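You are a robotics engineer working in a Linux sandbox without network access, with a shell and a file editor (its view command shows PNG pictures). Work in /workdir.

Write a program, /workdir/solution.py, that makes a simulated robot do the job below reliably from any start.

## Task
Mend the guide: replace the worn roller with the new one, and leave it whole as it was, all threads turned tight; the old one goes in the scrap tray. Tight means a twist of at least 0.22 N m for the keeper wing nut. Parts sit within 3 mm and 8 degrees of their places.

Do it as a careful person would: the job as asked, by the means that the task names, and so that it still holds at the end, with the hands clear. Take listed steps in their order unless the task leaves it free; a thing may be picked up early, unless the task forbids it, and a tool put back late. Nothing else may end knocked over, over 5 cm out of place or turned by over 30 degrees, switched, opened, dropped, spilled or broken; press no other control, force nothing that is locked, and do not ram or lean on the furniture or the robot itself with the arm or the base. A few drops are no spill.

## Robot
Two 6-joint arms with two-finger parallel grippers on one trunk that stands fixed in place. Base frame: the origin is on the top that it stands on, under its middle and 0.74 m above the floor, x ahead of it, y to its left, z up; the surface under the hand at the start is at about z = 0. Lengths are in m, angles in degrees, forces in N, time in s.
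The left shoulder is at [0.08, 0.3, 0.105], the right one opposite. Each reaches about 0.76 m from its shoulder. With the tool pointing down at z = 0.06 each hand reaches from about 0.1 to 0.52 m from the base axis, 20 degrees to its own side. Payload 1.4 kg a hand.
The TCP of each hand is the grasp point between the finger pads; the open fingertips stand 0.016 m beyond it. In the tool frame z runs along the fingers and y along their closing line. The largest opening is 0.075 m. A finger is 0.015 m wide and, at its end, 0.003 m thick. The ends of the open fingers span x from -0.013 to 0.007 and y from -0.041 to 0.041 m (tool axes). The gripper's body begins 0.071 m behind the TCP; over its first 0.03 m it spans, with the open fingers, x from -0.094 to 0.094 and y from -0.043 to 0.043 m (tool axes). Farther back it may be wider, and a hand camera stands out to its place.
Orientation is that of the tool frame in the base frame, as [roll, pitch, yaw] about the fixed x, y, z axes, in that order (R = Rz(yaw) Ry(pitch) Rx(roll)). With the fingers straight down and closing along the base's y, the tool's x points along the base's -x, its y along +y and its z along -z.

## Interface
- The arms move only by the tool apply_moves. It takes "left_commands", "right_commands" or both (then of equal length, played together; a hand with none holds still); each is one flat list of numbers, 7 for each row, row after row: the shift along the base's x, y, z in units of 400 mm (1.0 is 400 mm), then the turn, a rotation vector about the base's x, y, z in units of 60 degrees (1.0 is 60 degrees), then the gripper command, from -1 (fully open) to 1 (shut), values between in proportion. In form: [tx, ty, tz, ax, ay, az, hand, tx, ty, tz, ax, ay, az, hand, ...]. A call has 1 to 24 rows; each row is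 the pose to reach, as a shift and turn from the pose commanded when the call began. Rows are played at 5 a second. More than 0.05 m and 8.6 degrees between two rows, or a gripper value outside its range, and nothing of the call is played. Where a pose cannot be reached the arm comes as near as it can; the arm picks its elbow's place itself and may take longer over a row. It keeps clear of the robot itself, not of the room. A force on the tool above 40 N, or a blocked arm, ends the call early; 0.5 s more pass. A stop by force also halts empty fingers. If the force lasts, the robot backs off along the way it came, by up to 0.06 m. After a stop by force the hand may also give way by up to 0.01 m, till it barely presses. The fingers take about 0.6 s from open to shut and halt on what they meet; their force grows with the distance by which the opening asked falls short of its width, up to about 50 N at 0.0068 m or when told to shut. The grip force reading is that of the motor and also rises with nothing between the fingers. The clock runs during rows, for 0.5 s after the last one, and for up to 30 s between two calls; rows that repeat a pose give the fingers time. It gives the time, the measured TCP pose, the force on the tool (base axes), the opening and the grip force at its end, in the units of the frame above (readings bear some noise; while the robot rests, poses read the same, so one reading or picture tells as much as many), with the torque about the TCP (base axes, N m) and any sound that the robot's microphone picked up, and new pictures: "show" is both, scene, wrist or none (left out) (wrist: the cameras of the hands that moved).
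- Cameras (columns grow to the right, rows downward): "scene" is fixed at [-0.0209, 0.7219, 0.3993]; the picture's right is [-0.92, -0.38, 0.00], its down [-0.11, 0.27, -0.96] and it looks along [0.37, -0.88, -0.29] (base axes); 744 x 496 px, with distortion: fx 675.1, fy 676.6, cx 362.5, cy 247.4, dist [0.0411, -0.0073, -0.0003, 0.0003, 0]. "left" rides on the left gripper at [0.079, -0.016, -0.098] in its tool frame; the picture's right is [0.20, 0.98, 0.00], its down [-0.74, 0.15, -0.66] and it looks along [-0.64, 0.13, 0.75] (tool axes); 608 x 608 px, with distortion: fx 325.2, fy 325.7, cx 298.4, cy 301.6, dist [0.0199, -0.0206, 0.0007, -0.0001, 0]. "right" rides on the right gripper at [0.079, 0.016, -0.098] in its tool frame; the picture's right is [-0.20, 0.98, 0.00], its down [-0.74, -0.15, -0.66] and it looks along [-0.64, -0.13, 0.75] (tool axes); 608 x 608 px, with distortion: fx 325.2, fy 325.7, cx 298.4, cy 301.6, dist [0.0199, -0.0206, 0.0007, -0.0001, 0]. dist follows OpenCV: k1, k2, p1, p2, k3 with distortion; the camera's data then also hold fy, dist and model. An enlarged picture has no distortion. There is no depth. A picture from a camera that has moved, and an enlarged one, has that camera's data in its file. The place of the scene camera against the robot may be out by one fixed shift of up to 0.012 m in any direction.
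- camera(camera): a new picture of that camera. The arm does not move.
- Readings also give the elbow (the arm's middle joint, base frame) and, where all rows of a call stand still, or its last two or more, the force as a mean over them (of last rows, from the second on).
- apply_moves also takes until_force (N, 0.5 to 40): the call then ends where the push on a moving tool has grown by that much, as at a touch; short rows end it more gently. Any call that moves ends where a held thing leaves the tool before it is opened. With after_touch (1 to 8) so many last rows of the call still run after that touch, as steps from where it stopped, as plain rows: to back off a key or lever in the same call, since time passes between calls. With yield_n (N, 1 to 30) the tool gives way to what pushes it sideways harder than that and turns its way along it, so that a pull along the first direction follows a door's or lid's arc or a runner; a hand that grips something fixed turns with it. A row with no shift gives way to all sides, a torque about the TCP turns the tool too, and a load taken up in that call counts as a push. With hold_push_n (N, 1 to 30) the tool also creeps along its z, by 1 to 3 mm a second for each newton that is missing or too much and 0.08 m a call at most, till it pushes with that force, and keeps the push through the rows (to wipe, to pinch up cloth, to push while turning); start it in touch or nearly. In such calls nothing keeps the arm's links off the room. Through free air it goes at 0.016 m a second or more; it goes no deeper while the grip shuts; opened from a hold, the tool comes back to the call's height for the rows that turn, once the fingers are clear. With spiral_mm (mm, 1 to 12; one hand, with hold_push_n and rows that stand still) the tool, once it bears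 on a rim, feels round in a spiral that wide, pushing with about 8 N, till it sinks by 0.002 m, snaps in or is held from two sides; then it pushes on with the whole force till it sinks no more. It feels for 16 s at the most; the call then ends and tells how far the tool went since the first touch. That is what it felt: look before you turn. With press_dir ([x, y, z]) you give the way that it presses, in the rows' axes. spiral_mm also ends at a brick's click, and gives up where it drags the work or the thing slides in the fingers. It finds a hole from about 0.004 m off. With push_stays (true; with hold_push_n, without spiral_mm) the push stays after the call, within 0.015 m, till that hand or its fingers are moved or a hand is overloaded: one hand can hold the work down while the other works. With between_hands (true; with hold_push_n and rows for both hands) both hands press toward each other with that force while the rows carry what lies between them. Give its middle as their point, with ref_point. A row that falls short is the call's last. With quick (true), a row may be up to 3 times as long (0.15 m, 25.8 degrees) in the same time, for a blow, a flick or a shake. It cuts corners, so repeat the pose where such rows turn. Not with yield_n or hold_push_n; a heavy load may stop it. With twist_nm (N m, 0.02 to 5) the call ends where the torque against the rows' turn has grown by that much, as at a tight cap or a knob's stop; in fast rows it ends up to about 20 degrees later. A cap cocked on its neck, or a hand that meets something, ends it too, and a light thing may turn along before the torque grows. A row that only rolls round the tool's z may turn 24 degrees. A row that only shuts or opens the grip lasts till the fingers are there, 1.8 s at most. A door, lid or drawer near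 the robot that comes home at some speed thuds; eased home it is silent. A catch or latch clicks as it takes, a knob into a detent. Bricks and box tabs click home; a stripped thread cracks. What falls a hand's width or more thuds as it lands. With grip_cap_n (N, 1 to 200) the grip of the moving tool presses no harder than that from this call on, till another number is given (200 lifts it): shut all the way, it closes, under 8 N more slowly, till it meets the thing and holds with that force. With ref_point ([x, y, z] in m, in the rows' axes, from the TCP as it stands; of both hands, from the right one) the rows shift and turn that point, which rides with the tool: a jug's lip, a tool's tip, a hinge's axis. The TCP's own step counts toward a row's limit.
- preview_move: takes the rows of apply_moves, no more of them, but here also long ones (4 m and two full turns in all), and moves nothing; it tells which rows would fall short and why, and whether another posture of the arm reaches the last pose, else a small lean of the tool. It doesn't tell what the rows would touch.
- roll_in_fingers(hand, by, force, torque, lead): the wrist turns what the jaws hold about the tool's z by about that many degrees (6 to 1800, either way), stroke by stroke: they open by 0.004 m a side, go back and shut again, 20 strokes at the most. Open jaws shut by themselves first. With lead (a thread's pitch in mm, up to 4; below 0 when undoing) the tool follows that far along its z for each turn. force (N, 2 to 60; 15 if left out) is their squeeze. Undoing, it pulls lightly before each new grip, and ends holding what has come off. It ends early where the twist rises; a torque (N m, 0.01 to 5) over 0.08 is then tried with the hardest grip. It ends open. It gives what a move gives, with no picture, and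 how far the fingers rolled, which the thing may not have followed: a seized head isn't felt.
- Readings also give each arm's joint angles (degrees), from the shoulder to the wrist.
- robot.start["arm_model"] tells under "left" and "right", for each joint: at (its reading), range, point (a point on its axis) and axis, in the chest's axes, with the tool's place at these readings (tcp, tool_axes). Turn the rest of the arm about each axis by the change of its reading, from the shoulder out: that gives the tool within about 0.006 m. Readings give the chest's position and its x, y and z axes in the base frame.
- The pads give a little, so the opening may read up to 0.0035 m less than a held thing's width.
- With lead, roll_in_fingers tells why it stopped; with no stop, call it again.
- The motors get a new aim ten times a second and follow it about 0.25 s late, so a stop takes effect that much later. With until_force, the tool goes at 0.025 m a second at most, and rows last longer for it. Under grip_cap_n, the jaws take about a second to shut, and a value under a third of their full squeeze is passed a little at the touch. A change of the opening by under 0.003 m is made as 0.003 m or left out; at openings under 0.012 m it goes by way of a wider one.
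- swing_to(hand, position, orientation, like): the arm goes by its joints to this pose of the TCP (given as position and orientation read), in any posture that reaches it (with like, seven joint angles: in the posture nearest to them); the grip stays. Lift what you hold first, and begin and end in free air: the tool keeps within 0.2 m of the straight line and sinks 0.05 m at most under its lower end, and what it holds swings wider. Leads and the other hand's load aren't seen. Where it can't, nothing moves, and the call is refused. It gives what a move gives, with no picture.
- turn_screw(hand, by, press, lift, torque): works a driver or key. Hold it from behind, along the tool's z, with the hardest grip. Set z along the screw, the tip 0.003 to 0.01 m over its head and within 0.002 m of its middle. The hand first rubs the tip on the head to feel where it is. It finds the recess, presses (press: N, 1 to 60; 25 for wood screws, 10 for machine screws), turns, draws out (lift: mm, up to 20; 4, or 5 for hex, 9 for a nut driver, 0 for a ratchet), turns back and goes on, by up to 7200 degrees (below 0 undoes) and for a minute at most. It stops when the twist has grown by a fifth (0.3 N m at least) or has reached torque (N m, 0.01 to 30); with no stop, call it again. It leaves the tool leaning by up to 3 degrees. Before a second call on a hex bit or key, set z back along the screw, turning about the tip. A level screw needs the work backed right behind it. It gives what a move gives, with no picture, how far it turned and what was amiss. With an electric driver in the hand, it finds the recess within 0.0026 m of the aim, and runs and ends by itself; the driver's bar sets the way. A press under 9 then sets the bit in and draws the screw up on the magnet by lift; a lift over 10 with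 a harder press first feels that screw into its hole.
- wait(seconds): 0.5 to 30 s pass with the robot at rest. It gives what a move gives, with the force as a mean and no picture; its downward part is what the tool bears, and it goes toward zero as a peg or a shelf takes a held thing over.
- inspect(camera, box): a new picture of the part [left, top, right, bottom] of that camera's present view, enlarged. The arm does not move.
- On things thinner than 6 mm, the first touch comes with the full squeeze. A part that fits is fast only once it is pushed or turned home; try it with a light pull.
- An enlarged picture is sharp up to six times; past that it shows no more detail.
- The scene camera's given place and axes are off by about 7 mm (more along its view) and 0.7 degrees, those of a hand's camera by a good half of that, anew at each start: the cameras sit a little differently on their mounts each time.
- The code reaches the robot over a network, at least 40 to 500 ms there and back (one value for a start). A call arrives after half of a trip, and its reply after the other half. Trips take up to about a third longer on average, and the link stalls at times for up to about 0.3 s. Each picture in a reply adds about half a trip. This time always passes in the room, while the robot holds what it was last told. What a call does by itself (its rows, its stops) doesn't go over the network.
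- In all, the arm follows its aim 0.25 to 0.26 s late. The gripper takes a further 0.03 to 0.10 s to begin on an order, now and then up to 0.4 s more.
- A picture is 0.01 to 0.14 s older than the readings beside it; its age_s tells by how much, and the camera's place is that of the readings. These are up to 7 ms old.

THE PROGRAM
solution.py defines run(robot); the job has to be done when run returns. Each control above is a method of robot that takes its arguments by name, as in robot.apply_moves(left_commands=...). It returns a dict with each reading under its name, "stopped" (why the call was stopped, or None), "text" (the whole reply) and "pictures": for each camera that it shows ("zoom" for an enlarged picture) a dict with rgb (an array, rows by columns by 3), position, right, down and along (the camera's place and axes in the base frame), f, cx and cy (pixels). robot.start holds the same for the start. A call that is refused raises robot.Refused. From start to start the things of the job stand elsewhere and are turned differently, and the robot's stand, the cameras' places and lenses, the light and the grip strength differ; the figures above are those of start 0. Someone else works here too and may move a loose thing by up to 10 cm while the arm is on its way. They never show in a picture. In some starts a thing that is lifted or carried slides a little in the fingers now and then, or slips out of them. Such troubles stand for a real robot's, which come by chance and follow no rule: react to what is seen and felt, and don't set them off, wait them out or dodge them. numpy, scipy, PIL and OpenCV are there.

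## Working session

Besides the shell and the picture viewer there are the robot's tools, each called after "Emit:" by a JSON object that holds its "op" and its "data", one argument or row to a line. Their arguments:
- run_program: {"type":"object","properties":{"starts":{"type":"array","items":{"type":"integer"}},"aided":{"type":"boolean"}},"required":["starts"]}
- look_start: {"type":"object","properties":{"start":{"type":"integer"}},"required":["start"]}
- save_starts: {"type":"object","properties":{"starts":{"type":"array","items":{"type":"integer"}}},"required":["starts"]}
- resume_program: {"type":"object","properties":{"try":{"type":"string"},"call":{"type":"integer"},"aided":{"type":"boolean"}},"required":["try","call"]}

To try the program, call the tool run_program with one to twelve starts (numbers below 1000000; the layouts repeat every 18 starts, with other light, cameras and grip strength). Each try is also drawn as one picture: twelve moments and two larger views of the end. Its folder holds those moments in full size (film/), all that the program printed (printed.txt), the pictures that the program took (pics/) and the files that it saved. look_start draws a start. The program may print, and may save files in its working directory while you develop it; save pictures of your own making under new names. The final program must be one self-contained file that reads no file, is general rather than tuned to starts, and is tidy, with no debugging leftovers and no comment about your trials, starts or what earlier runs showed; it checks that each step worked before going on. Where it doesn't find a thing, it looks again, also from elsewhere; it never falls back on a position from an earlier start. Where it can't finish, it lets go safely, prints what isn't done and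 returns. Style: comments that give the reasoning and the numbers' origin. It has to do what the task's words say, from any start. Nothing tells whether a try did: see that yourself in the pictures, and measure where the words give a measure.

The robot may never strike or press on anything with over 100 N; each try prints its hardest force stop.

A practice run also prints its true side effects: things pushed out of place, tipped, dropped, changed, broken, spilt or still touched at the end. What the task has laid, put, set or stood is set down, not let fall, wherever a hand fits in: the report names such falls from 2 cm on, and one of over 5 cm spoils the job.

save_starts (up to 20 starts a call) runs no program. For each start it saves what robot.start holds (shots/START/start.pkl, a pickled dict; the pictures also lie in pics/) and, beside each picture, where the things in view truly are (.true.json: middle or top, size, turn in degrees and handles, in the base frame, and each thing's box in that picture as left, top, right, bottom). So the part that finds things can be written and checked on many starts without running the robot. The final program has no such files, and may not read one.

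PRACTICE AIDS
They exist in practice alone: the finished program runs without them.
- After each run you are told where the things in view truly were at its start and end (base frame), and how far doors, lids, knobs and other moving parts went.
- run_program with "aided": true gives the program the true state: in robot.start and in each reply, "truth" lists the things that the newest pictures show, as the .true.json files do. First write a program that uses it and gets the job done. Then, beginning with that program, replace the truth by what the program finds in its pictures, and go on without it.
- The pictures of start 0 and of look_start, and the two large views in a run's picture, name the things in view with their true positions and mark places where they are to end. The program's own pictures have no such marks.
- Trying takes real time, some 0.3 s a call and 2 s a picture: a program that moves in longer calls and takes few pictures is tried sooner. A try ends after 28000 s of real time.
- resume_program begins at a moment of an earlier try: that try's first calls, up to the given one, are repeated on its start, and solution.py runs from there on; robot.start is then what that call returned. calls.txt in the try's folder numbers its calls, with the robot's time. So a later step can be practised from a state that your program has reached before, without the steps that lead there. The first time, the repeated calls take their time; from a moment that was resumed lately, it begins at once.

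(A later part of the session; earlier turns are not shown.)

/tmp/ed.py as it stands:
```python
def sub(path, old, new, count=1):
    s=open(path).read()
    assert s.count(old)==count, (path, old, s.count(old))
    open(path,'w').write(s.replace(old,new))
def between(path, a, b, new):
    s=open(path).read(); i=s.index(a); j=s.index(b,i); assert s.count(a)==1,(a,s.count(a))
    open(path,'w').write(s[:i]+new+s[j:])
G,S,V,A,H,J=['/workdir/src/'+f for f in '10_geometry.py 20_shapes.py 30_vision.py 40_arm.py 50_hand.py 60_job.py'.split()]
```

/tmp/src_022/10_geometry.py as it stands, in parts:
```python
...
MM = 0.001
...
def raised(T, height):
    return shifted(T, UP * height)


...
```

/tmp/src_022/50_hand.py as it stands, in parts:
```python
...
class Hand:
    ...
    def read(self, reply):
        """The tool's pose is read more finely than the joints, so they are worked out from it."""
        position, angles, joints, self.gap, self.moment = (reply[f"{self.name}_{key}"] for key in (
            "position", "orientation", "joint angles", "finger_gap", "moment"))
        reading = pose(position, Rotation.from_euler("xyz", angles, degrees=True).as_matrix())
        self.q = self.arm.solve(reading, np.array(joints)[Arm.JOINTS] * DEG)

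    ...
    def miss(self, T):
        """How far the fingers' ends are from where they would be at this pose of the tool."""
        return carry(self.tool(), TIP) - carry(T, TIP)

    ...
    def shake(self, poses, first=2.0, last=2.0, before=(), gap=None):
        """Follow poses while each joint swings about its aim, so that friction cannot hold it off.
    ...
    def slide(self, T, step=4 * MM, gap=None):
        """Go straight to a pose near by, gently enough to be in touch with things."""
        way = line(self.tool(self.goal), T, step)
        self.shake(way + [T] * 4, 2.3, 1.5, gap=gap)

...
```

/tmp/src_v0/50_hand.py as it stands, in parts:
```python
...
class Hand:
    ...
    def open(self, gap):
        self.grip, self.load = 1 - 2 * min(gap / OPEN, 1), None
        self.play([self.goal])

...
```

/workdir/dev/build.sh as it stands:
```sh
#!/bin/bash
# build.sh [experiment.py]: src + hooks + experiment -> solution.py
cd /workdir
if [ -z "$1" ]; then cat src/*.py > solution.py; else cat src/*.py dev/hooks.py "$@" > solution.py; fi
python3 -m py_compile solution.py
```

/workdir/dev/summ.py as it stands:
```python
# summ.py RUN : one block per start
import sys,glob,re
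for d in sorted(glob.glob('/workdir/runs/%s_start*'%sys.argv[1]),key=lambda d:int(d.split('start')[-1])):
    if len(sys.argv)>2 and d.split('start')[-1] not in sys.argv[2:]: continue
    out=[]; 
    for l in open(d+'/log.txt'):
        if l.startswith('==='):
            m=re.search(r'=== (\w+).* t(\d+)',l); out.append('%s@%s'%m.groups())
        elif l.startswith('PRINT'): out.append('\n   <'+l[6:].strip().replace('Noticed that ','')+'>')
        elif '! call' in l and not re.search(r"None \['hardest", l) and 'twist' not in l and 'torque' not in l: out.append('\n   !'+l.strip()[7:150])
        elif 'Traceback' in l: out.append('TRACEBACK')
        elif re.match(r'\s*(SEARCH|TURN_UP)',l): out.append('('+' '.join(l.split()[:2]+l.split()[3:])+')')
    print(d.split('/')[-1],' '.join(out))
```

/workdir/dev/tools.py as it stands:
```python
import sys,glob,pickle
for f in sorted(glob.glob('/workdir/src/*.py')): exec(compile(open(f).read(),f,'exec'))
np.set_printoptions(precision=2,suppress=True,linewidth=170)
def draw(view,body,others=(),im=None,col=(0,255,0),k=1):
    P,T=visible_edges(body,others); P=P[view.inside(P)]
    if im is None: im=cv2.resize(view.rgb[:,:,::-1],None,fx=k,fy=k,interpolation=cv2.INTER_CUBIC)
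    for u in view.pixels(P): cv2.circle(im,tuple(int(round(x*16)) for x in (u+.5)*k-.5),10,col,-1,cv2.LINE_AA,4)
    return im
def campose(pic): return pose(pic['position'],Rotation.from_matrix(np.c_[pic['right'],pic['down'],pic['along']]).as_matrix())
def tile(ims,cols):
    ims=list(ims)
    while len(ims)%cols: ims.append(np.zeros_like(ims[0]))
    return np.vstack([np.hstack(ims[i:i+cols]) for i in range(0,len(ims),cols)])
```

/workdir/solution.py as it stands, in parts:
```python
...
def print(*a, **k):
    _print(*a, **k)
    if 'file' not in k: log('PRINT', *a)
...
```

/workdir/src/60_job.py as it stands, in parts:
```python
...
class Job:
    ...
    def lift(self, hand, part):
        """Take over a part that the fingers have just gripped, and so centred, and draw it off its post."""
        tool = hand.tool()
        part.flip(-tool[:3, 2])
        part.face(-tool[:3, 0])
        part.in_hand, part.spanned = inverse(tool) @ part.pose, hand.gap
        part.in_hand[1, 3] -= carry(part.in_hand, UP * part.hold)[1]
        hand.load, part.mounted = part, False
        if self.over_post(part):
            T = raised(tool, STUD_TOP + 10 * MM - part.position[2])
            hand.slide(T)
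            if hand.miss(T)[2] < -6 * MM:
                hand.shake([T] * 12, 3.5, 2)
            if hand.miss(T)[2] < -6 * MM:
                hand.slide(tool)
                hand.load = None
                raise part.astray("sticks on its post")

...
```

```bash
cd /workdir && python3 - <<'EOF'
exec(open('/tmp/ed.py').read())
sub(J, '''            hand.slide(T)
            if hand.miss(T)[2] < -6 * MM:
                hand.shake([T] * 12, 3.5, 2)
''', '''            hand.slide(T)
            # A stretched arm may trail by a centimetre, so it aims that much higher before it gives in.
            if hand.miss(T)[2] < -6 * MM:
                hand.shake([raised(T, 10 * MM)] * 12, 3.5, 2)
''')
sub('/workdir/dev/summ.py', '''r"None \\['hardest"''', '''r"None \\[('head pan[^']*',? ?)?('hardest|\\])"''')
EOF
python3 dev/summ.py 022 36 | wc -l
for d in runs/022_start*; do echo -n "${d#runs/022_}: "; awk '/^ *(PASS_LEDGE|SPOT|CONFIRM|COMES_OFF|TIGHTEN)/{k=$1} /-> False/{f[k]++} /^ *PICK/{p++} /^ *THREAD_ON/{t++} /^ *pass_ledge/{s++} END{for(k in f) printf "%s:%d ",k,f[k]; print "picks",p,"thread_on",t,"spirals",s}' $d/log.txt; done
echo; grep -h "^ *fit" runs/022_start*/log.txt | awk '$2=="guide"{if($4<0.45)g++; n++} END{print "guide fits",n,"below .45:",g}'
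```

```text
5
start36: TIGHTEN:2 PASS_LEDGE:2 COMES_OFF:3 picks 14 thread_on 7 spirals 7
start37: TIGHTEN:1 PASS_LEDGE:1 COMES_OFF:2 picks 14 thread_on 7 spirals 4
start38: TIGHTEN:1 COMES_OFF:2 picks 13 thread_on 7 spirals 4
start39: TIGHTEN:2 COMES_OFF:4 picks 13 thread_on 7 spirals 1
start40: TIGHTEN:2 COMES_OFF:2 picks 15 thread_on 8 spirals 4
start44: TIGHTEN:2 COMES_OFF:3 picks 13 thread_on 7 spirals 
start45: TIGHTEN:2 PASS_LEDGE:1 COMES_OFF:3 picks 12 thread_on 7 spirals 4
start47: TIGHTEN:2 COMES_OFF:3 picks 13 thread_on 7 spirals 3
start48: TIGHTEN:1 COMES_OFF:3 picks 13 thread_on 7 spirals 1
start49: TIGHTEN:1 COMES_OFF:4 picks 13 thread_on 7 spirals 5
start53: TIGHTEN:1 COMES_OFF:3 picks 13 thread_on 7 spirals 2
start67: TIGHTEN:2 COMES_OFF:3 picks 14 thread_on 7 spirals 1

guide fits 1277 below .45: 57
```

```bash
cd /workdir && dev/build.sh && python3 - <<'EOF'
import ast,re,collections
s=open('solution.py').read(); t=ast.parse(s)
words=collections.Counter(re.findall(r'[A-Za-z_]\w*',re.sub(r'(?s)""".*?"""|#[^\n]*','',s)))
names=set()
for n in ast.walk(t):
    if isinstance(n,(ast.FunctionDef,ast.ClassDef)): names.add(n.name)
    if isinstance(n,ast.Name) and isinstance(n.ctx,ast.Store): names.add(n.id)
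    if isinstance(n,ast.Attribute) and isinstance(n.ctx,ast.Store): names.add(n.attr)
    if isinstance(n,ast.arg): names.add(n.arg)
    if isinstance(n,ast.alias): names.add(n.asname or n.name)
print('used once:',[n for n in names if words[n]<2])
for f in ast.walk(t):
    if isinstance(f,ast.FunctionDef):
        st={n.id for n in ast.walk(f) if isinstance(n,ast.Name) and isinstance(n.ctx,ast.Store)}|{a.arg for a in f.args.args}
        ld={n.id for n in ast.walk(f) if isinstance(n,ast.Name) and isinstance(n.ctx,ast.Load)}
        u=st-ld-{'_','self'}
        if u: print(f.name,'unused',u)
print(len(s.splitlines()),'lines; longest',max(map(len,s.splitlines())))
print(re.findall(r'(?i)[^\n]*(?:truth|trial|\brun \d|start \d|debug|open\(|pickle|todo|earlier)[^\n]*',s))
print(re.findall(r'[^\n]*print\([^\n]*',s))
EOF
python3 -m pyflakes solution.py 2>&1 | head; python3 dev/mock.py 0 1 | cut -c1-150
```

```text
used once: []
1774 lines; longest 120
[]
['                print(f"{type(trouble).__name__}: {trouble}")', '        print("Not done:", "; ".join(name for name, _ in steps))']
python3.13: No module named pyflakes
0 clock 1039 contact 456 calls 324 pics 189 slants [0, 0] find:24s/1000 take:137s/8 take:141s/5 take:29s/-0 take:30s/-4 take:32s/17 take:29s/20 put:78
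1 clock 1057 contact 464 calls 332 pics 192 slants [1, 7] find:24s/1000 take:137s/3 take:141s/1 take:28s/-4 take:30s/-4 take:31s/14 take:29s/20 put:76
```

```bash
cd /workdir && rm -rf /tmp/src_023 && cp -r src /tmp/src_023 && cp solution.py /tmp/solution_023.py && md5sum solution.py
```

```text
e9805f133fea7522b38e480792750756  solution.py
```

Emit:
{"op": "run_program", "data": {
  "starts": [100,101,102,103,104,105,106,107,108,109,110,111]
}}

```text
start 100: the program ran to its end; ended at 1460 s after 657 calls; force stops 0; side effects: none; picture: runs/023_start100/film.png
truly, at the start (base frame, m): bronze washer middle [0.39, 0.169, 0.026], turned -90.0 degrees; bronze washer middle [0.39, 0.081, 0.026], turned -90.0 degrees; bronze washer middle [0.39, 0.169, 0.078], turned -90.0 degrees; bronze washer middle [0.39, 0.081, 0.078], turned -90.0 degrees; new roller middle [0.267, -0.129, 0.032], turned -97.0 degrees; new roller middle [0.39, 0.081, 0.052], turned -90.0 degrees; keeper plate middle [0.39, 0.125, 0.088], turned -90.0 degrees; spacer collar middle [0.39, 0.169, 0.096], turned -90.0 degrees; spacer collar middle [0.39, 0.081, 0.096], turned -90.0 degrees; keeper wing nut middle [0.39, 0.169, 0.111], turned -90.0 degrees; keeper wing nut middle [0.39, 0.081, 0.111], turned -90.0 degrees; worn roller middle [0.39, 0.169, 0.052], turned -90.0 degrees; guide scrap top [0.45, -0.11, 0.014], turned -90.0 degrees; guide bracket middle [0.395, 0.125, 0.062], turned -90.0 degrees; gate guide kitting board middle [0.375, 0.125, 0.008], turned -90.0 degrees; scrap tray middle [0.45, -0.11, 0.024], turned -90.0 degrees
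truly, at the end (base frame, m): bronze washer middle [0.39, 0.169, 0.026], turned -90.0 degrees; bronze washer middle [0.39, 0.081, 0.026], turned -90.0 degrees; bronze washer middle [0.39, 0.169, 0.078], turned -91.0 degrees; bronze washer middle [0.39, 0.081, 0.078], turned -90.0 degrees; new roller middle [0.39, 0.169, 0.052], turned -55.0 degrees; new roller middle [0.39, 0.081, 0.052], turned -90.0 degrees; keeper plate middle [0.389, 0.126, 0.088], turned -90.0 degrees; spacer collar middle [0.39, 0.169, 0.096], turned -90.0 degrees; spacer collar middle [0.39, 0.081, 0.096], turned -90.0 degrees; keeper wing nut middle [0.39, 0.169, 0.111], turned -89.0 degrees; keeper wing nut middle [0.39, 0.081, 0.111], turned -90.0 degrees; worn roller middle [0.451, -0.109, 0.036], turned -156.0 degrees; guide scrap top [0.45, -0.11, 0.014], turned -90.0 degrees; guide bracket middle [0.395, 0.125, 0.062], turned -90.0 degrees; gate guide kitting board middle [0.375, 0.125, 0.008], turned -90.0 degrees; scrap tray middle [0.45, -0.11, 0.024], turned -90.0 degrees
Trouble: the collar is no longer in its place

start 101: the program ran to its end; ended at 1894 s after 693 calls; force stops 0; side effects: none; picture: runs/023_start101/film.png
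truly, at the start (base frame, m): new roller middle [0.24, -0.05, 0.032], turned -141.0 degrees; new roller middle [0.39, 0.031, 0.052], turned -90.0 degrees; keeper plate middle [0.39, 0.075, 0.088], turned -90.0 degrees; spacer collar middle [0.39, 0.119, 0.096], turned -90.0 degrees; spacer collar middle [0.39, 0.031, 0.096], turned -90.0 degrees; keeper wing nut middle [0.39, 0.119, 0.111], turned -90.0 degrees; keeper wing nut middle [0.39, 0.031, 0.111], turned -90.0 degrees; worn roller middle [0.39, 0.119, 0.052], turned -90.0 degrees; guide scrap top [0.45, -0.16, 0.014], turned -90.0 degrees; scrap tray middle [0.45, -0.16, 0.024], turned -90.0 degrees; guide bracket middle [0.395, 0.075, 0.062], turned -90.0 degrees; gate guide kitting board middle [0.375, 0.075, 0.008], turned -90.0 degrees; green work t-shirt middle [0.343, 0.642, 0.044], its own corners (two of the hem, then the upper outer ends) [[0.437, 0.65, 0.003], [0.333, 0.624, 0.002], [0.424, 0.771, 0.012], [0.412, 0.583, 0.001]], the middle of its top edge [0.233, 0.674, 0.005], 12% lying open; guide leaflet middle [0.644, 0.003, 0.133], turned -91.0 degrees
truly, at the end (base frame, m): bronze washer middle [0.39, 0.12, 0.078], turned -90.0 degrees; bronze washer middle [0.389, 0.032, 0.078], turned -90.0 degrees; new roller middle [0.39, 0.119, 0.052], turned -106.0 degrees; new roller middle [0.389, 0.032, 0.052], turned -90.0 degrees; keeper plate middle [0.389, 0.076, 0.088], turned -90.0 degrees; spacer collar middle [0.39, 0.12, 0.096], turned -90.0 degrees; spacer collar middle [0.39, 0.032, 0.096], turned -90.0 degrees; keeper wing nut middle [0.39, 0.12, 0.111], turned -87.0 degrees; keeper wing nut middle [0.389, 0.032, 0.111], turned -91.0 degrees; worn roller middle [0.45, -0.16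, 0.036], turned -151.0 degrees; guide scrap top [0.45, -0.16, 0.014], turned -90.0 degrees; scrap tray middle [0.45, -0.16, 0.024], turned -90.0 degrees; guide bracket middle [0.395, 0.076, 0.062], turned -90.0 degrees; gate guide kitting board middle [0.375, 0.075, 0.008], turned -90.0 degrees; green work t-shirt middle [0.343, 0.642, 0.044], its own corners (two of the hem, then the upper outer ends) [[0.437, 0.65, 0.003], [0.333, 0.624, 0.002], [0.424, 0.771, 0.012], [0.412, 0.583, 0.001]], the middle of its top edge [0.233, 0.674, 0.005], 12% lying open; guide leaflet middle [0.644, 0.003, 0.133], turned -91.0 degrees
Trouble: the new roller does not go on as it was held

start 102: the program ran to its end; ended at 1705 s after 627 calls; force stops 0; side effects: none; picture: runs/023_start102/film.png
truly, at the start (base frame, m): bronze washer middle [0.39, 0.119, 0.078], turned -90.0 degrees; bronze washer middle [0.39, 0.031, 0.078], turned -90.0 degrees; new roller middle [0.273, -0.064, 0.032], turned 50.0 degrees; new roller middle [0.39, 0.031, 0.052], turned -90.0 degrees; keeper plate middle [0.39, 0.075, 0.088], turned -90.0 degrees; spacer collar middle [0.39, 0.119, 0.096], turned -90.0 degrees; spacer collar middle [0.39, 0.031, 0.096], turned -90.0 degrees; keeper wing nut middle [0.39, 0.119, 0.111], turned -90.0 degrees; keeper wing nut middle [0.39, 0.031, 0.111], turned -90.0 degrees; worn roller middle [0.39, 0.119, 0.052], turned -90.0 degrees; guide scrap top [0.45, -0.16, 0.014], turned -90.0 degrees; scrap tray middle [0.45, -0.16, 0.024], turned -90.0 degrees; guide bracket middle [0.395, 0.075, 0.062], turned -90.0 degrees; gate guide kitting board middle [0.375, 0.075, 0.008], turned -90.0 degrees; guide leaflet middle [0.64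, 0.075, 0.133], turned -90.0 degrees; green work t-shirt middle [0.343, 0.642, 0.044], its own corners (two of the hem, then the upper outer ends) [[0.437, 0.65, 0.003], [0.333, 0.624, 0.002], [0.424, 0.771, 0.012], [0.412, 0.583, 0.001]], the middle of its top edge [0.233, 0.674, 0.005], 12% lying open
truly, at the end (base frame, m): bronze washer middle [0.39, 0.119, 0.078], turned -89.0 degrees; bronze washer middle [0.39, 0.031, 0.078], turned -90.0 degrees; new roller middle [0.39, 0.119, 0.052], turned 80.0 degrees; new roller middle [0.389, 0.031, 0.052], turned -90.0 degrees; keeper plate middle [0.39, 0.075, 0.088], turned -90.0 degrees; spacer collar middle [0.39, 0.119, 0.096], turned -95.0 degrees; spacer collar middle [0.39, 0.032, 0.096], turned -88.0 degrees; keeper wing nut middle [0.39, 0.119, 0.111], turned -92.0 degrees; keeper wing nut middle [0.389, 0.031, 0.111], turned -88.0 degrees; worn roller middle [0.45, -0.159, 0.036], turned -153.0 degrees; guide scrap top [0.45, -0.16, 0.014], turned -90.0 degrees; scrap tray middle [0.45, -0.16, 0.024], turned -90.0 degrees; guide bracket middle [0.395, 0.075, 0.062], turned -90.0 degrees; gate guide kitting board middle [0.375, 0.075, 0.008], turned -90.0 degrees; green work t-shirt middle [0.343, 0.642, 0.044], its own corners (two of the hem, then the upper outer ends) [[0.437, 0.65, 0.003], [0.333, 0.624, 0.002], [0.424, 0.771, 0.012], [0.412, 0.583, 0.001]], the middle of its top edge [0.233, 0.674, 0.005], 12% lying open; guide leaflet middle [0.64, 0.075, 0.133], turned -90.0 degrees

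start 103: the program ran to its end; ended at 1504 s after 620 calls; force stops 0; side effects: none; picture: runs/023_start103/film.png
truly, at the start (base frame, m): bronze washer middle [0.39, 0.219, 0.078], turned -90.0 degrees; bronze washer middle [0.39, 0.131, 0.078], turned -90.0 degrees; new roller middle [0.26, -0.01, 0.032], turned -99.0 degrees; new roller middle [0.39, 0.131, 0.052], turned -90.0 degrees; keeper plate middle [0.39, 0.175, 0.088], turned -90.0 degrees; spacer collar middle [0.39, 0.219, 0.096], turned -90.0 degrees; spacer collar middle [0.39, 0.131, 0.096], turned -90.0 degrees; keeper wing nut middle [0.39, 0.219, 0.111], turned -90.0 degrees; keeper wing nut middle [0.39, 0.131, 0.111], turned -90.0 degrees; worn roller middle [0.39, 0.219, 0.052], turned -90.0 degrees; guide bracket middle [0.395, 0.175, 0.062], turned -90.0 degrees; gate guide kitting board middle [0.375, 0.175, 0.008], turned -90.0 degrees; scrap tray middle [0.45, -0.06, 0.024], turned -90.0 degrees; guide leaflet middle [0.64, 0.175, 0.133], turned -90.0 degrees
truly, at the end (base frame, m): bronze washer middle [0.39, 0.219, 0.078], turned -90.0 degrees; bronze washer middle [0.39, 0.131, 0.078], turned -90.0 degrees; new roller middle [0.39, 0.219, 0.052], turned -57.0 degrees; new roller middle [0.39, 0.131, 0.052], turned -90.0 degrees; keeper plate middle [0.389, 0.175, 0.088], turned -90.0 degrees; spacer collar middle [0.39, 0.219, 0.096], turned -70.0 degrees; spacer collar middle [0.39, 0.132, 0.096], turned -88.0 degrees; keeper wing nut middle [0.39, 0.219, 0.111], turned -89.0 degrees; keeper wing nut middle [0.39, 0.131, 0.111], turned -93.0 degrees; worn roller middle [0.448, -0.06, 0.036], turned -157.0 degrees; guide scrap top [0.45, -0.06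, 0.014], turned -90.0 degrees; guide bracket middle [0.395, 0.175, 0.062], turned -90.0 degrees; gate guide kitting board middle [0.375, 0.175, 0.008], turned -90.0 degrees; scrap tray middle [0.45, -0.06, 0.024], turned -90.0 degrees; guide leaflet middle [0.64, 0.175, 0.133], turned -90.0 degrees

start 104: the program ran to its end; ended at 1615 s after 658 calls; force stops 0; side effects: none; picture: runs/023_start104/film.png
truly, at the start (base frame, m): bronze washer middle [0.34, 0.119, 0.026], turned -90.0 degrees; bronze washer middle [0.34, 0.031, 0.026], turned -90.0 degrees; bronze washer middle [0.34, 0.119, 0.078], turned -90.0 degrees; bronze washer middle [0.34, 0.031, 0.078], turned -90.0 degrees; new roller middle [0.202, -0.101, 0.032], turned -17.0 degrees; new roller middle [0.34, 0.031, 0.052], turned -90.0 degrees; keeper plate middle [0.34, 0.075, 0.088], turned -90.0 degrees; spacer collar middle [0.34, 0.119, 0.096], turned -90.0 degrees; spacer collar middle [0.34, 0.031, 0.096], turned -90.0 degrees; keeper wing nut middle [0.34, 0.119, 0.111], turned -90.0 degrees; keeper wing nut middle [0.34, 0.031, 0.111], turned -90.0 degrees; worn roller middle [0.34, 0.119, 0.052], turned -90.0 degrees; guide scrap top [0.4, -0.16, 0.014], turned -90.0 degrees; scrap tray middle [0.4, -0.16, 0.024], turned -90.0 degrees; guide bracket middle [0.345, 0.075, 0.062], turned -90.0 degrees; gate guide kitting board middle [0.325, 0.075, 0.008], turned -90.0 degrees
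truly, at the end (base frame, m): bronze washer middle [0.34, 0.119, 0.026], turned -90.0 degrees; bronze washer middle [0.339, 0.031, 0.026], turned -90.0 degrees; bronze washer middle [0.34, 0.119, 0.078], turned -106.0 degrees; bronze washer middle [0.339, 0.031, 0.078], turned -90.0 degrees; new roller middle [0.34, 0.119, 0.052], turned 16.0 degrees; new roller middle [0.339, 0.031, 0.052], turned -90.0 degrees; keeper plate middle [0.34, 0.074, 0.088], turned -90.0 degrees; spacer collar middle [0.339, 0.119, 0.096], turned -100.0 degrees; spacer collar middle [0.34, 0.031, 0.096], turned -90.0 degrees; keeper wing nut middle [0.34, 0.119, 0.111], turned -95.0 degrees; keeper wing nut middle [0.339, 0.031, 0.111], turned -93.0 degrees; worn roller middle [0.393, -0.155, 0.036], turned -136.0 degrees; guide scrap top [0.4, -0.16, 0.014], turned -90.0 degrees; scrap tray middle [0.4, -0.16, 0.024], turned -90.0 degrees; guide bracket middle [0.345, 0.075, 0.062], turned -90.0 degrees; gate guide kitting board middle [0.325, 0.075, 0.008], turned -90.0 degrees
Trouble: the new roller slipped out of the fingers
Trouble: the washer slipped out of the fingers

start 105: the program ran to its end; ended at 1716 s after 724 calls; force stops 0; side effects: none; picture: runs/023_start105/film.png
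truly, at the start (base frame, m): new roller middle [0.34, 0.031, 0.052], turned -90.0 degrees; keeper plate middle [0.34, 0.075, 0.088], turned -90.0 degrees; keeper wing nut middle [0.34, 0.119, 0.111], turned -90.0 degrees; keeper wing nut middle [0.34, 0.031, 0.111], turned -90.0 degrees; worn roller middle [0.34, 0.119, 0.052], turned -90.0 degrees; guide scrap top [0.4, -0.16, 0.014], turned -90.0 degrees; scrap tray middle [0.4, -0.16, 0.024], turned -90.0 degrees; guide bracket middle [0.345, 0.075, 0.062], turned -90.0 degrees; gate guide kitting board middle [0.325, 0.075, 0.008], turned -90.0 degrees; guide leaflet middle [0.59, 0.075, 0.133], turned -90.0 degrees; green work t-shirt middle [0.293, 0.642, 0.044], its own corners (two of the hem, then the upper outer ends) [[0.387, 0.65, 0.003], [0.283, 0.624, 0.002], [0.374, 0.771, 0.012], [0.362, 0.583, 0.001]], the middle of its top edge [0.183, 0.674, 0.005], 12% lying open
truly, at the end (base frame, m): bronze washer middle [0.34, 0.119, 0.078], turned -90.0 degrees; bronze washer middle [0.339, 0.031, 0.078], turned -90.0 degrees; new roller middle [0.34, 0.119, 0.052], turned 104.0 degrees; new roller middle [0.339, 0.031, 0.052], turned -90.0 degrees; keeper plate middle [0.339, 0.074, 0.088], turned -91.0 degrees; spacer collar middle [0.34, 0.119, 0.096], turned -91.0 degrees; spacer collar middle [0.34, 0.032, 0.096], turned -90.0 degrees; keeper wing nut middle [0.34, 0.119, 0.111], turned -91.0 degrees; keeper wing nut middle [0.339, 0.031, 0.111], turned -89.0 degrees; worn roller middle [0.399, -0.159, 0.036], turned -123.0 degrees; guide scrap top [0.4, -0.16, 0.014], turned -90.0 degrees; scrap tray middle [0.4, -0.16, 0.024], turned -90.0 degrees; guide bracket middle [0.345, 0.075, 0.062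], turned -90.0 degrees; gate guide kitting board middle [0.325, 0.075, 0.008], turned -90.0 degrees; guide leaflet middle [0.59, 0.075, 0.133], turned -90.0 degrees; green work t-shirt middle [0.293, 0.642, 0.044], its own corners (two of the hem, then the upper outer ends) [[0.387, 0.65, 0.003], [0.283, 0.624, 0.002], [0.374, 0.771, 0.012], [0.362, 0.583, 0.001]], the middle of its top edge [0.183, 0.674, 0.005], 12% lying open

start 106: the program ran to its end; ended at 1378 s after 629 calls; force stops 0; side effects: none; picture: runs/023_start106/film.png
truly, at the start (base frame, m): bronze washer middle [0.34, 0.031, 0.026], turned -90.0 degrees; bronze washer middle [0.34, 0.119, 0.078], turned -90.0 degrees; bronze washer middle [0.34, 0.031, 0.078], turned -90.0 degrees; new roller middle [0.256, -0.121, 0.032], turned -134.0 degrees; new roller middle [0.34, 0.031, 0.052], turned -90.0 degrees; keeper plate middle [0.34, 0.075, 0.088], turned -90.0 degrees; spacer collar middle [0.34, 0.119, 0.096], turned -90.0 degrees; spacer collar middle [0.34, 0.031, 0.096], turned -90.0 degrees; keeper wing nut middle [0.34, 0.119, 0.111], turned -90.0 degrees; keeper wing nut middle [0.34, 0.031, 0.111], turned -90.0 degrees; worn roller middle [0.34, 0.119, 0.052], turned -90.0 degrees; guide scrap top [0.4, -0.16, 0.014], turned -90.0 degrees; scrap tray middle [0.4, -0.16, 0.024], turned -90.0 degrees; guide bracket middle [0.345, 0.075, 0.062], turned -90.0 degrees; gate guide kitting board middle [0.325, 0.075, 0.008], turned -90.0 degrees; guide leaflet middle [0.59, 0.075, 0.133], turned -90.0 degrees
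truly, at the end (base frame, m): bronze washer middle [0.34, 0.031, 0.026], turned -90.0 degrees; bronze washer middle [0.341, 0.119, 0.078], turned -88.0 degrees; bronze washer middle [0.34, 0.031, 0.078], turned -90.0 degrees; new roller middle [0.34, 0.119, 0.052], turned -103.0 degrees; new roller middle [0.34, 0.031, 0.052], turned -90.0 degrees; keeper plate middle [0.34, 0.076, 0.088], turned -91.0 degrees; spacer collar middle [0.341, 0.119, 0.096], turned -91.0 degrees; spacer collar middle [0.341, 0.031, 0.096], turned -90.0 degrees; keeper wing nut middle [0.34, 0.119, 0.111], turned -94.0 degrees; keeper wing nut middle [0.34, 0.031, 0.111], turned -88.0 degrees; worn roller middle [0.4, -0.16, 0.036], turned -124.0 degrees; guide scrap top [0.4, -0.16, 0.014], turned -90.0 degrees; scrap tray middle [0.4, -0.16, 0.024], turned -90.0 degrees; guide bracket middle [0.345, 0.075, 0.062], turned -90.0 degrees; gate guide kitting board middle [0.325, 0.075, 0.008], turned -90.0 degrees; guide leaflet middle [0.59, 0.075, 0.133], turned -90.0 degrees

start 107: the program ran to its end; ended at 2060 s after 781 calls; force stops 0; side effects: none; picture: runs/023_start107/film.png
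truly, at the start (base frame, m): bronze washer middle [0.39, 0.119, 0.026], turned -90.0 degrees; bronze washer middle [0.39, 0.031, 0.026], turned -90.0 degrees; bronze washer middle [0.39, 0.119, 0.078], turned -90.0 degrees; bronze washer middle [0.39, 0.031, 0.078], turned -90.0 degrees; new roller middle [0.203, -0.113, 0.029], turned -63.0 degrees; new roller middle [0.39, 0.031, 0.052], turned -90.0 degrees; keeper plate middle [0.39, 0.075, 0.088], turned -90.0 degrees; spacer collar middle [0.39, 0.119, 0.096], turned -90.0 degrees; spacer collar middle [0.39, 0.031, 0.096], turned -90.0 degrees; keeper wing nut middle [0.39, 0.119, 0.111], turned -90.0 degrees; keeper wing nut middle [0.39, 0.031, 0.111], turned -90.0 degrees; worn roller middle [0.39, 0.119, 0.052], turned -90.0 degrees; guide scrap top [0.45, -0.16, 0.014], turned -90.0 degrees; scrap tray middle [0.45, -0.16, 0.024], turned -90.0 degrees; guide bracket middle [0.395, 0.075, 0.062], turned -90.0 degrees; gate guide kitting board middle [0.375, 0.075, 0.008], turned -90.0 degrees
truly, at the end (base frame, m): bronze washer middle [0.39, 0.119, 0.026], turned -90.0 degrees; bronze washer middle [0.389, 0.031, 0.026], turned -90.0 degrees; bronze washer middle [0.39, 0.119, 0.078], turned -91.0 degrees; bronze washer middle [0.389, 0.031, 0.078], turned -90.0 degrees; new roller middle [0.39, 0.119, 0.052], turned -17.0 degrees; new roller middle [0.389, 0.031, 0.052], turned -90.0 degrees; keeper plate middle [0.389, 0.075, 0.088], turned -90.0 degrees; spacer collar middle [0.389, 0.12, 0.096], turned -90.0 degrees; spacer collar middle [0.389, 0.031, 0.096], turned -90.0 degrees; keeper wing nut middle [0.39, 0.119, 0.111], turned -149.0 degrees; keeper wing nut middle [0.389, 0.031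, 0.111], turned -88.0 degrees; worn roller middle [0.449, -0.159, 0.036], turned -156.0 degrees; guide scrap top [0.45, -0.16, 0.014], turned -90.0 degrees; scrap tray middle [0.45, -0.16, 0.024], turned -90.0 degrees; guide bracket middle [0.394, 0.075, 0.062], turned -90.0 degrees; gate guide kitting board middle [0.375, 0.075, 0.008], turned -90.0 degrees

start 108: the program ran to its end; ended at 1662 s after 675 calls; force stops 0; side effects: none; picture: runs/023_start108/film.png
truly, at the start (base frame, m): bronze washer middle [0.34, 0.119, 0.026], turned -90.0 degrees; bronze washer middle [0.34, 0.031, 0.026], turned -90.0 degrees; bronze washer middle [0.34, 0.119, 0.078], turned -90.0 degrees; bronze washer middle [0.34, 0.031, 0.078], turned -90.0 degrees; new roller middle [0.253, -0.154, 0.032], turned -54.0 degrees; new roller middle [0.34, 0.031, 0.052], turned -90.0 degrees; keeper plate middle [0.34, 0.075, 0.088], turned -90.0 degrees; spacer collar middle [0.34, 0.119, 0.096], turned -90.0 degrees; spacer collar middle [0.34, 0.031, 0.096], turned -90.0 degrees; keeper wing nut middle [0.34, 0.119, 0.111], turned -90.0 degrees; keeper wing nut middle [0.34, 0.031, 0.111], turned -90.0 degrees; worn roller middle [0.34, 0.119, 0.052], turned -90.0 degrees; guide scrap top [0.4, -0.16, 0.014], turned -90.0 degrees; scrap tray middle [0.4, -0.16, 0.024], turned -90.0 degrees; guide bracket middle [0.345, 0.075, 0.062], turned -90.0 degrees; gate guide kitting board middle [0.325, 0.075, 0.008], turned -90.0 degrees
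truly, at the end (base frame, m): bronze washer middle [0.34, 0.119, 0.026], turned -90.0 degrees; bronze washer middle [0.34, 0.031, 0.026], turned -90.0 degrees; bronze washer middle [0.34, 0.119, 0.078], turned -89.0 degrees; bronze washer middle [0.34, 0.031, 0.078], turned -90.0 degrees; new roller middle [0.34, 0.119, 0.052], turned -5.0 degrees; new roller middle [0.34, 0.031, 0.052], turned -90.0 degrees; keeper plate middle [0.34, 0.075, 0.088], turned -90.0 degrees; spacer collar middle [0.34, 0.119, 0.096], turned -92.0 degrees; spacer collar middle [0.34, 0.031, 0.096], turned 113.0 degrees; keeper wing nut middle [0.34, 0.119, 0.111], turned -90.0 degrees; keeper wing nut middle [0.34, 0.031, 0.111], turned -93.0 degrees; worn roller middle [0.4, -0.16, 0.036], turned -122.0 degrees; guide scrap top [0.4, -0.16, 0.014], turned -90.0 degrees; scrap tray middle [0.4, -0.16, 0.024], turned -90.0 degrees; guide bracket middle [0.345, 0.075, 0.062], turned -90.0 degrees; gate guide kitting board middle [0.325, 0.075, 0.008], turned -90.0 degrees
Trouble: the wing nut slipped out of the fingers
Trouble: the collar slipped out of the fingers
Trouble: the keeper plate slipped out of the fingers
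Trouble: the collar slipped out of the fingers
Trouble: the collar is not between the fingers
Trouble: the collar is not between the fingers

start 109: the program ran to its end; ended at 1693 s after 710 calls; force stops 0; side effects: none; picture: runs/023_start109/film.png
truly, at the start (base frame, m): bronze washer middle [0.39, 0.069, 0.026], turned -90.0 degrees; bronze washer middle [0.39, 0.069, 0.078], turned -90.0 degrees; new roller middle [0.39, -0.019, 0.052], turned -90.0 degrees; keeper plate middle [0.39, 0.025, 0.088], turned -90.0 degrees; spacer collar middle [0.39, 0.069, 0.096], turned -90.0 degrees; spacer collar middle [0.39, -0.019, 0.096], turned -90.0 degrees; keeper wing nut middle [0.39, 0.069, 0.111], turned -90.0 degrees; keeper wing nut middle [0.39, -0.019, 0.111], turned -90.0 degrees; worn roller middle [0.39, 0.069, 0.052], turned -90.0 degrees; guide scrap top [0.373, -0.201, 0.014], turned 6.0 degrees; scrap tray middle [0.373, -0.201, 0.024], turned 6.0 degrees; guide bracket middle [0.395, 0.025, 0.062], turned -90.0 degrees; gate guide kitting board middle [0.375, 0.025, 0.008], turned -90.0 degrees; green work t-shirt middle [0.343, 0.592, 0.044], its own corners (two of the hem, then the upper outer ends) [[0.437, 0.6, 0.003], [0.333, 0.574, 0.002], [0.424, 0.721, 0.012], [0.412, 0.533, 0.001]], the middle of its top edge [0.233, 0.624, 0.005], 12% lying open; guide leaflet middle [0.648, 0.039, 0.133], turned -89.0 degrees
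truly, at the end (base frame, m): bronze washer middle [0.39, 0.069, 0.026], turned -90.0 degrees; bronze washer middle [0.389, 0.069, 0.078], turned -82.0 degrees; bronze washer middle [0.389, -0.019, 0.078], turned -90.0 degrees; new roller middle [0.39, 0.069, 0.052], turned 144.0 degrees; new roller middle [0.389, -0.019, 0.052], turned -90.0 degrees; keeper plate middle [0.389, 0.026, 0.088], turned -91.0 degrees; spacer collar middle [0.39, 0.069, 0.096], turned -83.0 degrees; spacer collar middle [0.389, -0.02, 0.096], turned -69.0 degrees; keeper wing nut middle [0.39, 0.069, 0.111], turned -90.0 degrees; keeper wing nut middle [0.389, -0.019, 0.111], turned -90.0 degrees; worn roller middle [0.374, -0.199, 0.036], turned -120.0 degrees; guide scrap top [0.373, -0.201, 0.014], turned 6.0 degrees; scrap tray middle [0.373, -0.201, 0.024], turned 6.0 degrees; green work t-shirt middle [0.343, 0.592, 0.044], its own corners (two of the hem, then the upper outer ends) [[0.437, 0.6, 0.003], [0.333, 0.574, 0.002], [0.424, 0.721, 0.012], [0.412, 0.533, 0.001]], the middle of its top edge [0.233, 0.624, 0.005], 12% lying open; guide bracket middle [0.395, 0.025, 0.062], turned -90.0 degrees; gate guide kitting board middle [0.375, 0.025, 0.008], turned -90.0 degrees

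start 110: the program ran to its end; ended at 1405 s after 612 calls; force stops 0; side effects: none; picture: runs/023_start110/film.png
truly, at the start (base frame, m): new roller middle [0.265, -0.232, 0.032], turned 66.0 degrees; new roller middle [0.34, -0.019, 0.052], turned -90.0 degrees; keeper plate middle [0.34, 0.025, 0.088], turned -90.0 degrees; spacer collar middle [0.34, 0.069, 0.096], turned -90.0 degrees; spacer collar middle [0.34, -0.019, 0.096], turned -90.0 degrees; keeper wing nut middle [0.34, 0.069, 0.111], turned -90.0 degrees; keeper wing nut middle [0.34, -0.019, 0.111], turned -90.0 degrees; worn roller middle [0.34, 0.069, 0.052], turned -90.0 degrees; guide scrap top [0.4, -0.21, 0.014], turned -90.0 degrees; scrap tray middle [0.4, -0.21, 0.024], turned -90.0 degrees; guide bracket middle [0.345, 0.025, 0.062], turned -90.0 degrees; gate guide kitting board middle [0.325, 0.025, 0.008], turned -90.0 degrees; guide leaflet middle [0.59, 0.025, 0.133], turned -90.0 degrees
truly, at the end (base frame, m): bronze washer middle [0.34, 0.069, 0.078], turned -88.0 degrees; bronze washer middle [0.34, -0.019, 0.078], turned -90.0 degrees; new roller middle [0.34, 0.069, 0.052], turned 97.0 degrees; new roller middle [0.34, -0.019, 0.052], turned -90.0 degrees; keeper plate middle [0.34, 0.025, 0.088], turned -90.0 degrees; spacer collar middle [0.341, 0.069, 0.096], turned -90.0 degrees; spacer collar middle [0.34, -0.019, 0.096], turned -90.0 degrees; keeper wing nut middle [0.34, 0.069, 0.111], turned -87.0 degrees; keeper wing nut middle [0.34, -0.019, 0.111], turned -88.0 degrees; worn roller middle [0.4, -0.21, 0.036], turned -125.0 degrees; guide scrap top [0.4, -0.21, 0.014], turned -90.0 degrees; scrap tray middle [0.4, -0.21, 0.024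], turned -90.0 degrees; guide bracket middle [0.345, 0.025, 0.062], turned -90.0 degrees; gate guide kitting board middle [0.325, 0.025, 0.008], turned -90.0 degrees; guide leaflet middle [0.59, 0.025, 0.133], turned -90.0 degrees

start 111: the program ran to its end; ended at 1597 s after 641 calls; force stops 0; side effects: none; picture: runs/023_start111/film.png
truly, at the start (base frame, m): bronze washer middle [0.39, 0.169, 0.026], turned -90.0 degrees; bronze washer middle [0.39, 0.081, 0.026], turned -90.0 degrees; bronze washer middle [0.39, 0.169, 0.078], turned -90.0 degrees; bronze washer middle [0.39, 0.081, 0.078], turned -90.0 degrees; new roller middle [0.199, -0.087, 0.028], turned -127.0 degrees; new roller middle [0.39, 0.081, 0.052], turned -90.0 degrees; keeper plate middle [0.39, 0.125, 0.088], turned -90.0 degrees; spacer collar middle [0.39, 0.169, 0.096], turned -90.0 degrees; spacer collar middle [0.39, 0.081, 0.096], turned -90.0 degrees; keeper wing nut middle [0.39, 0.169, 0.111], turned -90.0 degrees; keeper wing nut middle [0.39, 0.081, 0.111], turned -90.0 degrees; worn roller middle [0.39, 0.169, 0.052], turned -90.0 degrees; guide scrap top [0.45, -0.11, 0.014], turned -90.0 degrees; guide bracket middle [0.395, 0.125, 0.062], turned -90.0 degrees; gate guide kitting board middle [0.375, 0.125, 0.008], turned -90.0 degrees; scrap tray middle [0.45, -0.11, 0.024], turned -90.0 degrees
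truly, at the end (base frame, m): bronze washer middle [0.39, 0.169, 0.026], turned -90.0 degrees; bronze washer middle [0.389, 0.081, 0.026], turned -90.0 degrees; bronze washer middle [0.39, 0.169, 0.078], turned -92.0 degrees; bronze washer middle [0.39, 0.081, 0.078], turned -90.0 degrees; new roller middle [0.39, 0.169, 0.052], turned -79.0 degrees; new roller middle [0.389, 0.081, 0.052], turned -90.0 degrees; keeper plate middle [0.389, 0.126, 0.088], turned -90.0 degrees; spacer collar middle [0.389, 0.169, 0.096], turned -91.0 degrees; spacer collar middle [0.39, 0.082, 0.096], turned -90.0 degrees; keeper wing nut middle [0.39, 0.169, 0.111], turned -89.0 degrees; keeper wing nut middle [0.389, 0.081, 0.111], turned -91.0 degrees; worn roller middle [0.451, -0.111, 0.036], turned -157.0 degrees; guide scrap top [0.45, -0.11, 0.014], turned -90.0 degrees; guide bracket middle [0.395, 0.125, 0.062], turned -90.0 degrees; gate guide kitting board middle [0.375, 0.125, 0.008], turned -90.0 degrees; scrap tray middle [0.45, -0.11, 0.024], turned -90.0 degrees
```

```bash
cd /workdir; md5sum solution.py; ls runs | tail -15; cat runs/023_start107/printed.txt | head -50; wc -l runs/023_start107/calls.txt; head -5 runs/023_start107/calls.txt | cut -c1-300
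```

```text
e9805f133fea7522b38e480792750756  solution.py
022_start49
022_start53
022_start67
023_start100
023_start101
023_start102
023_start103
023_start104
023_start105
023_start106
023_start107
023_start108
023_start109
023_start110
023_start111
781 runs/023_start107/calls.txt
1 5.0 s apply_moves
2 5.4 s camera
3 11.1 s apply_moves
4 11.6 s camera
5 22.3 s apply_moves
```

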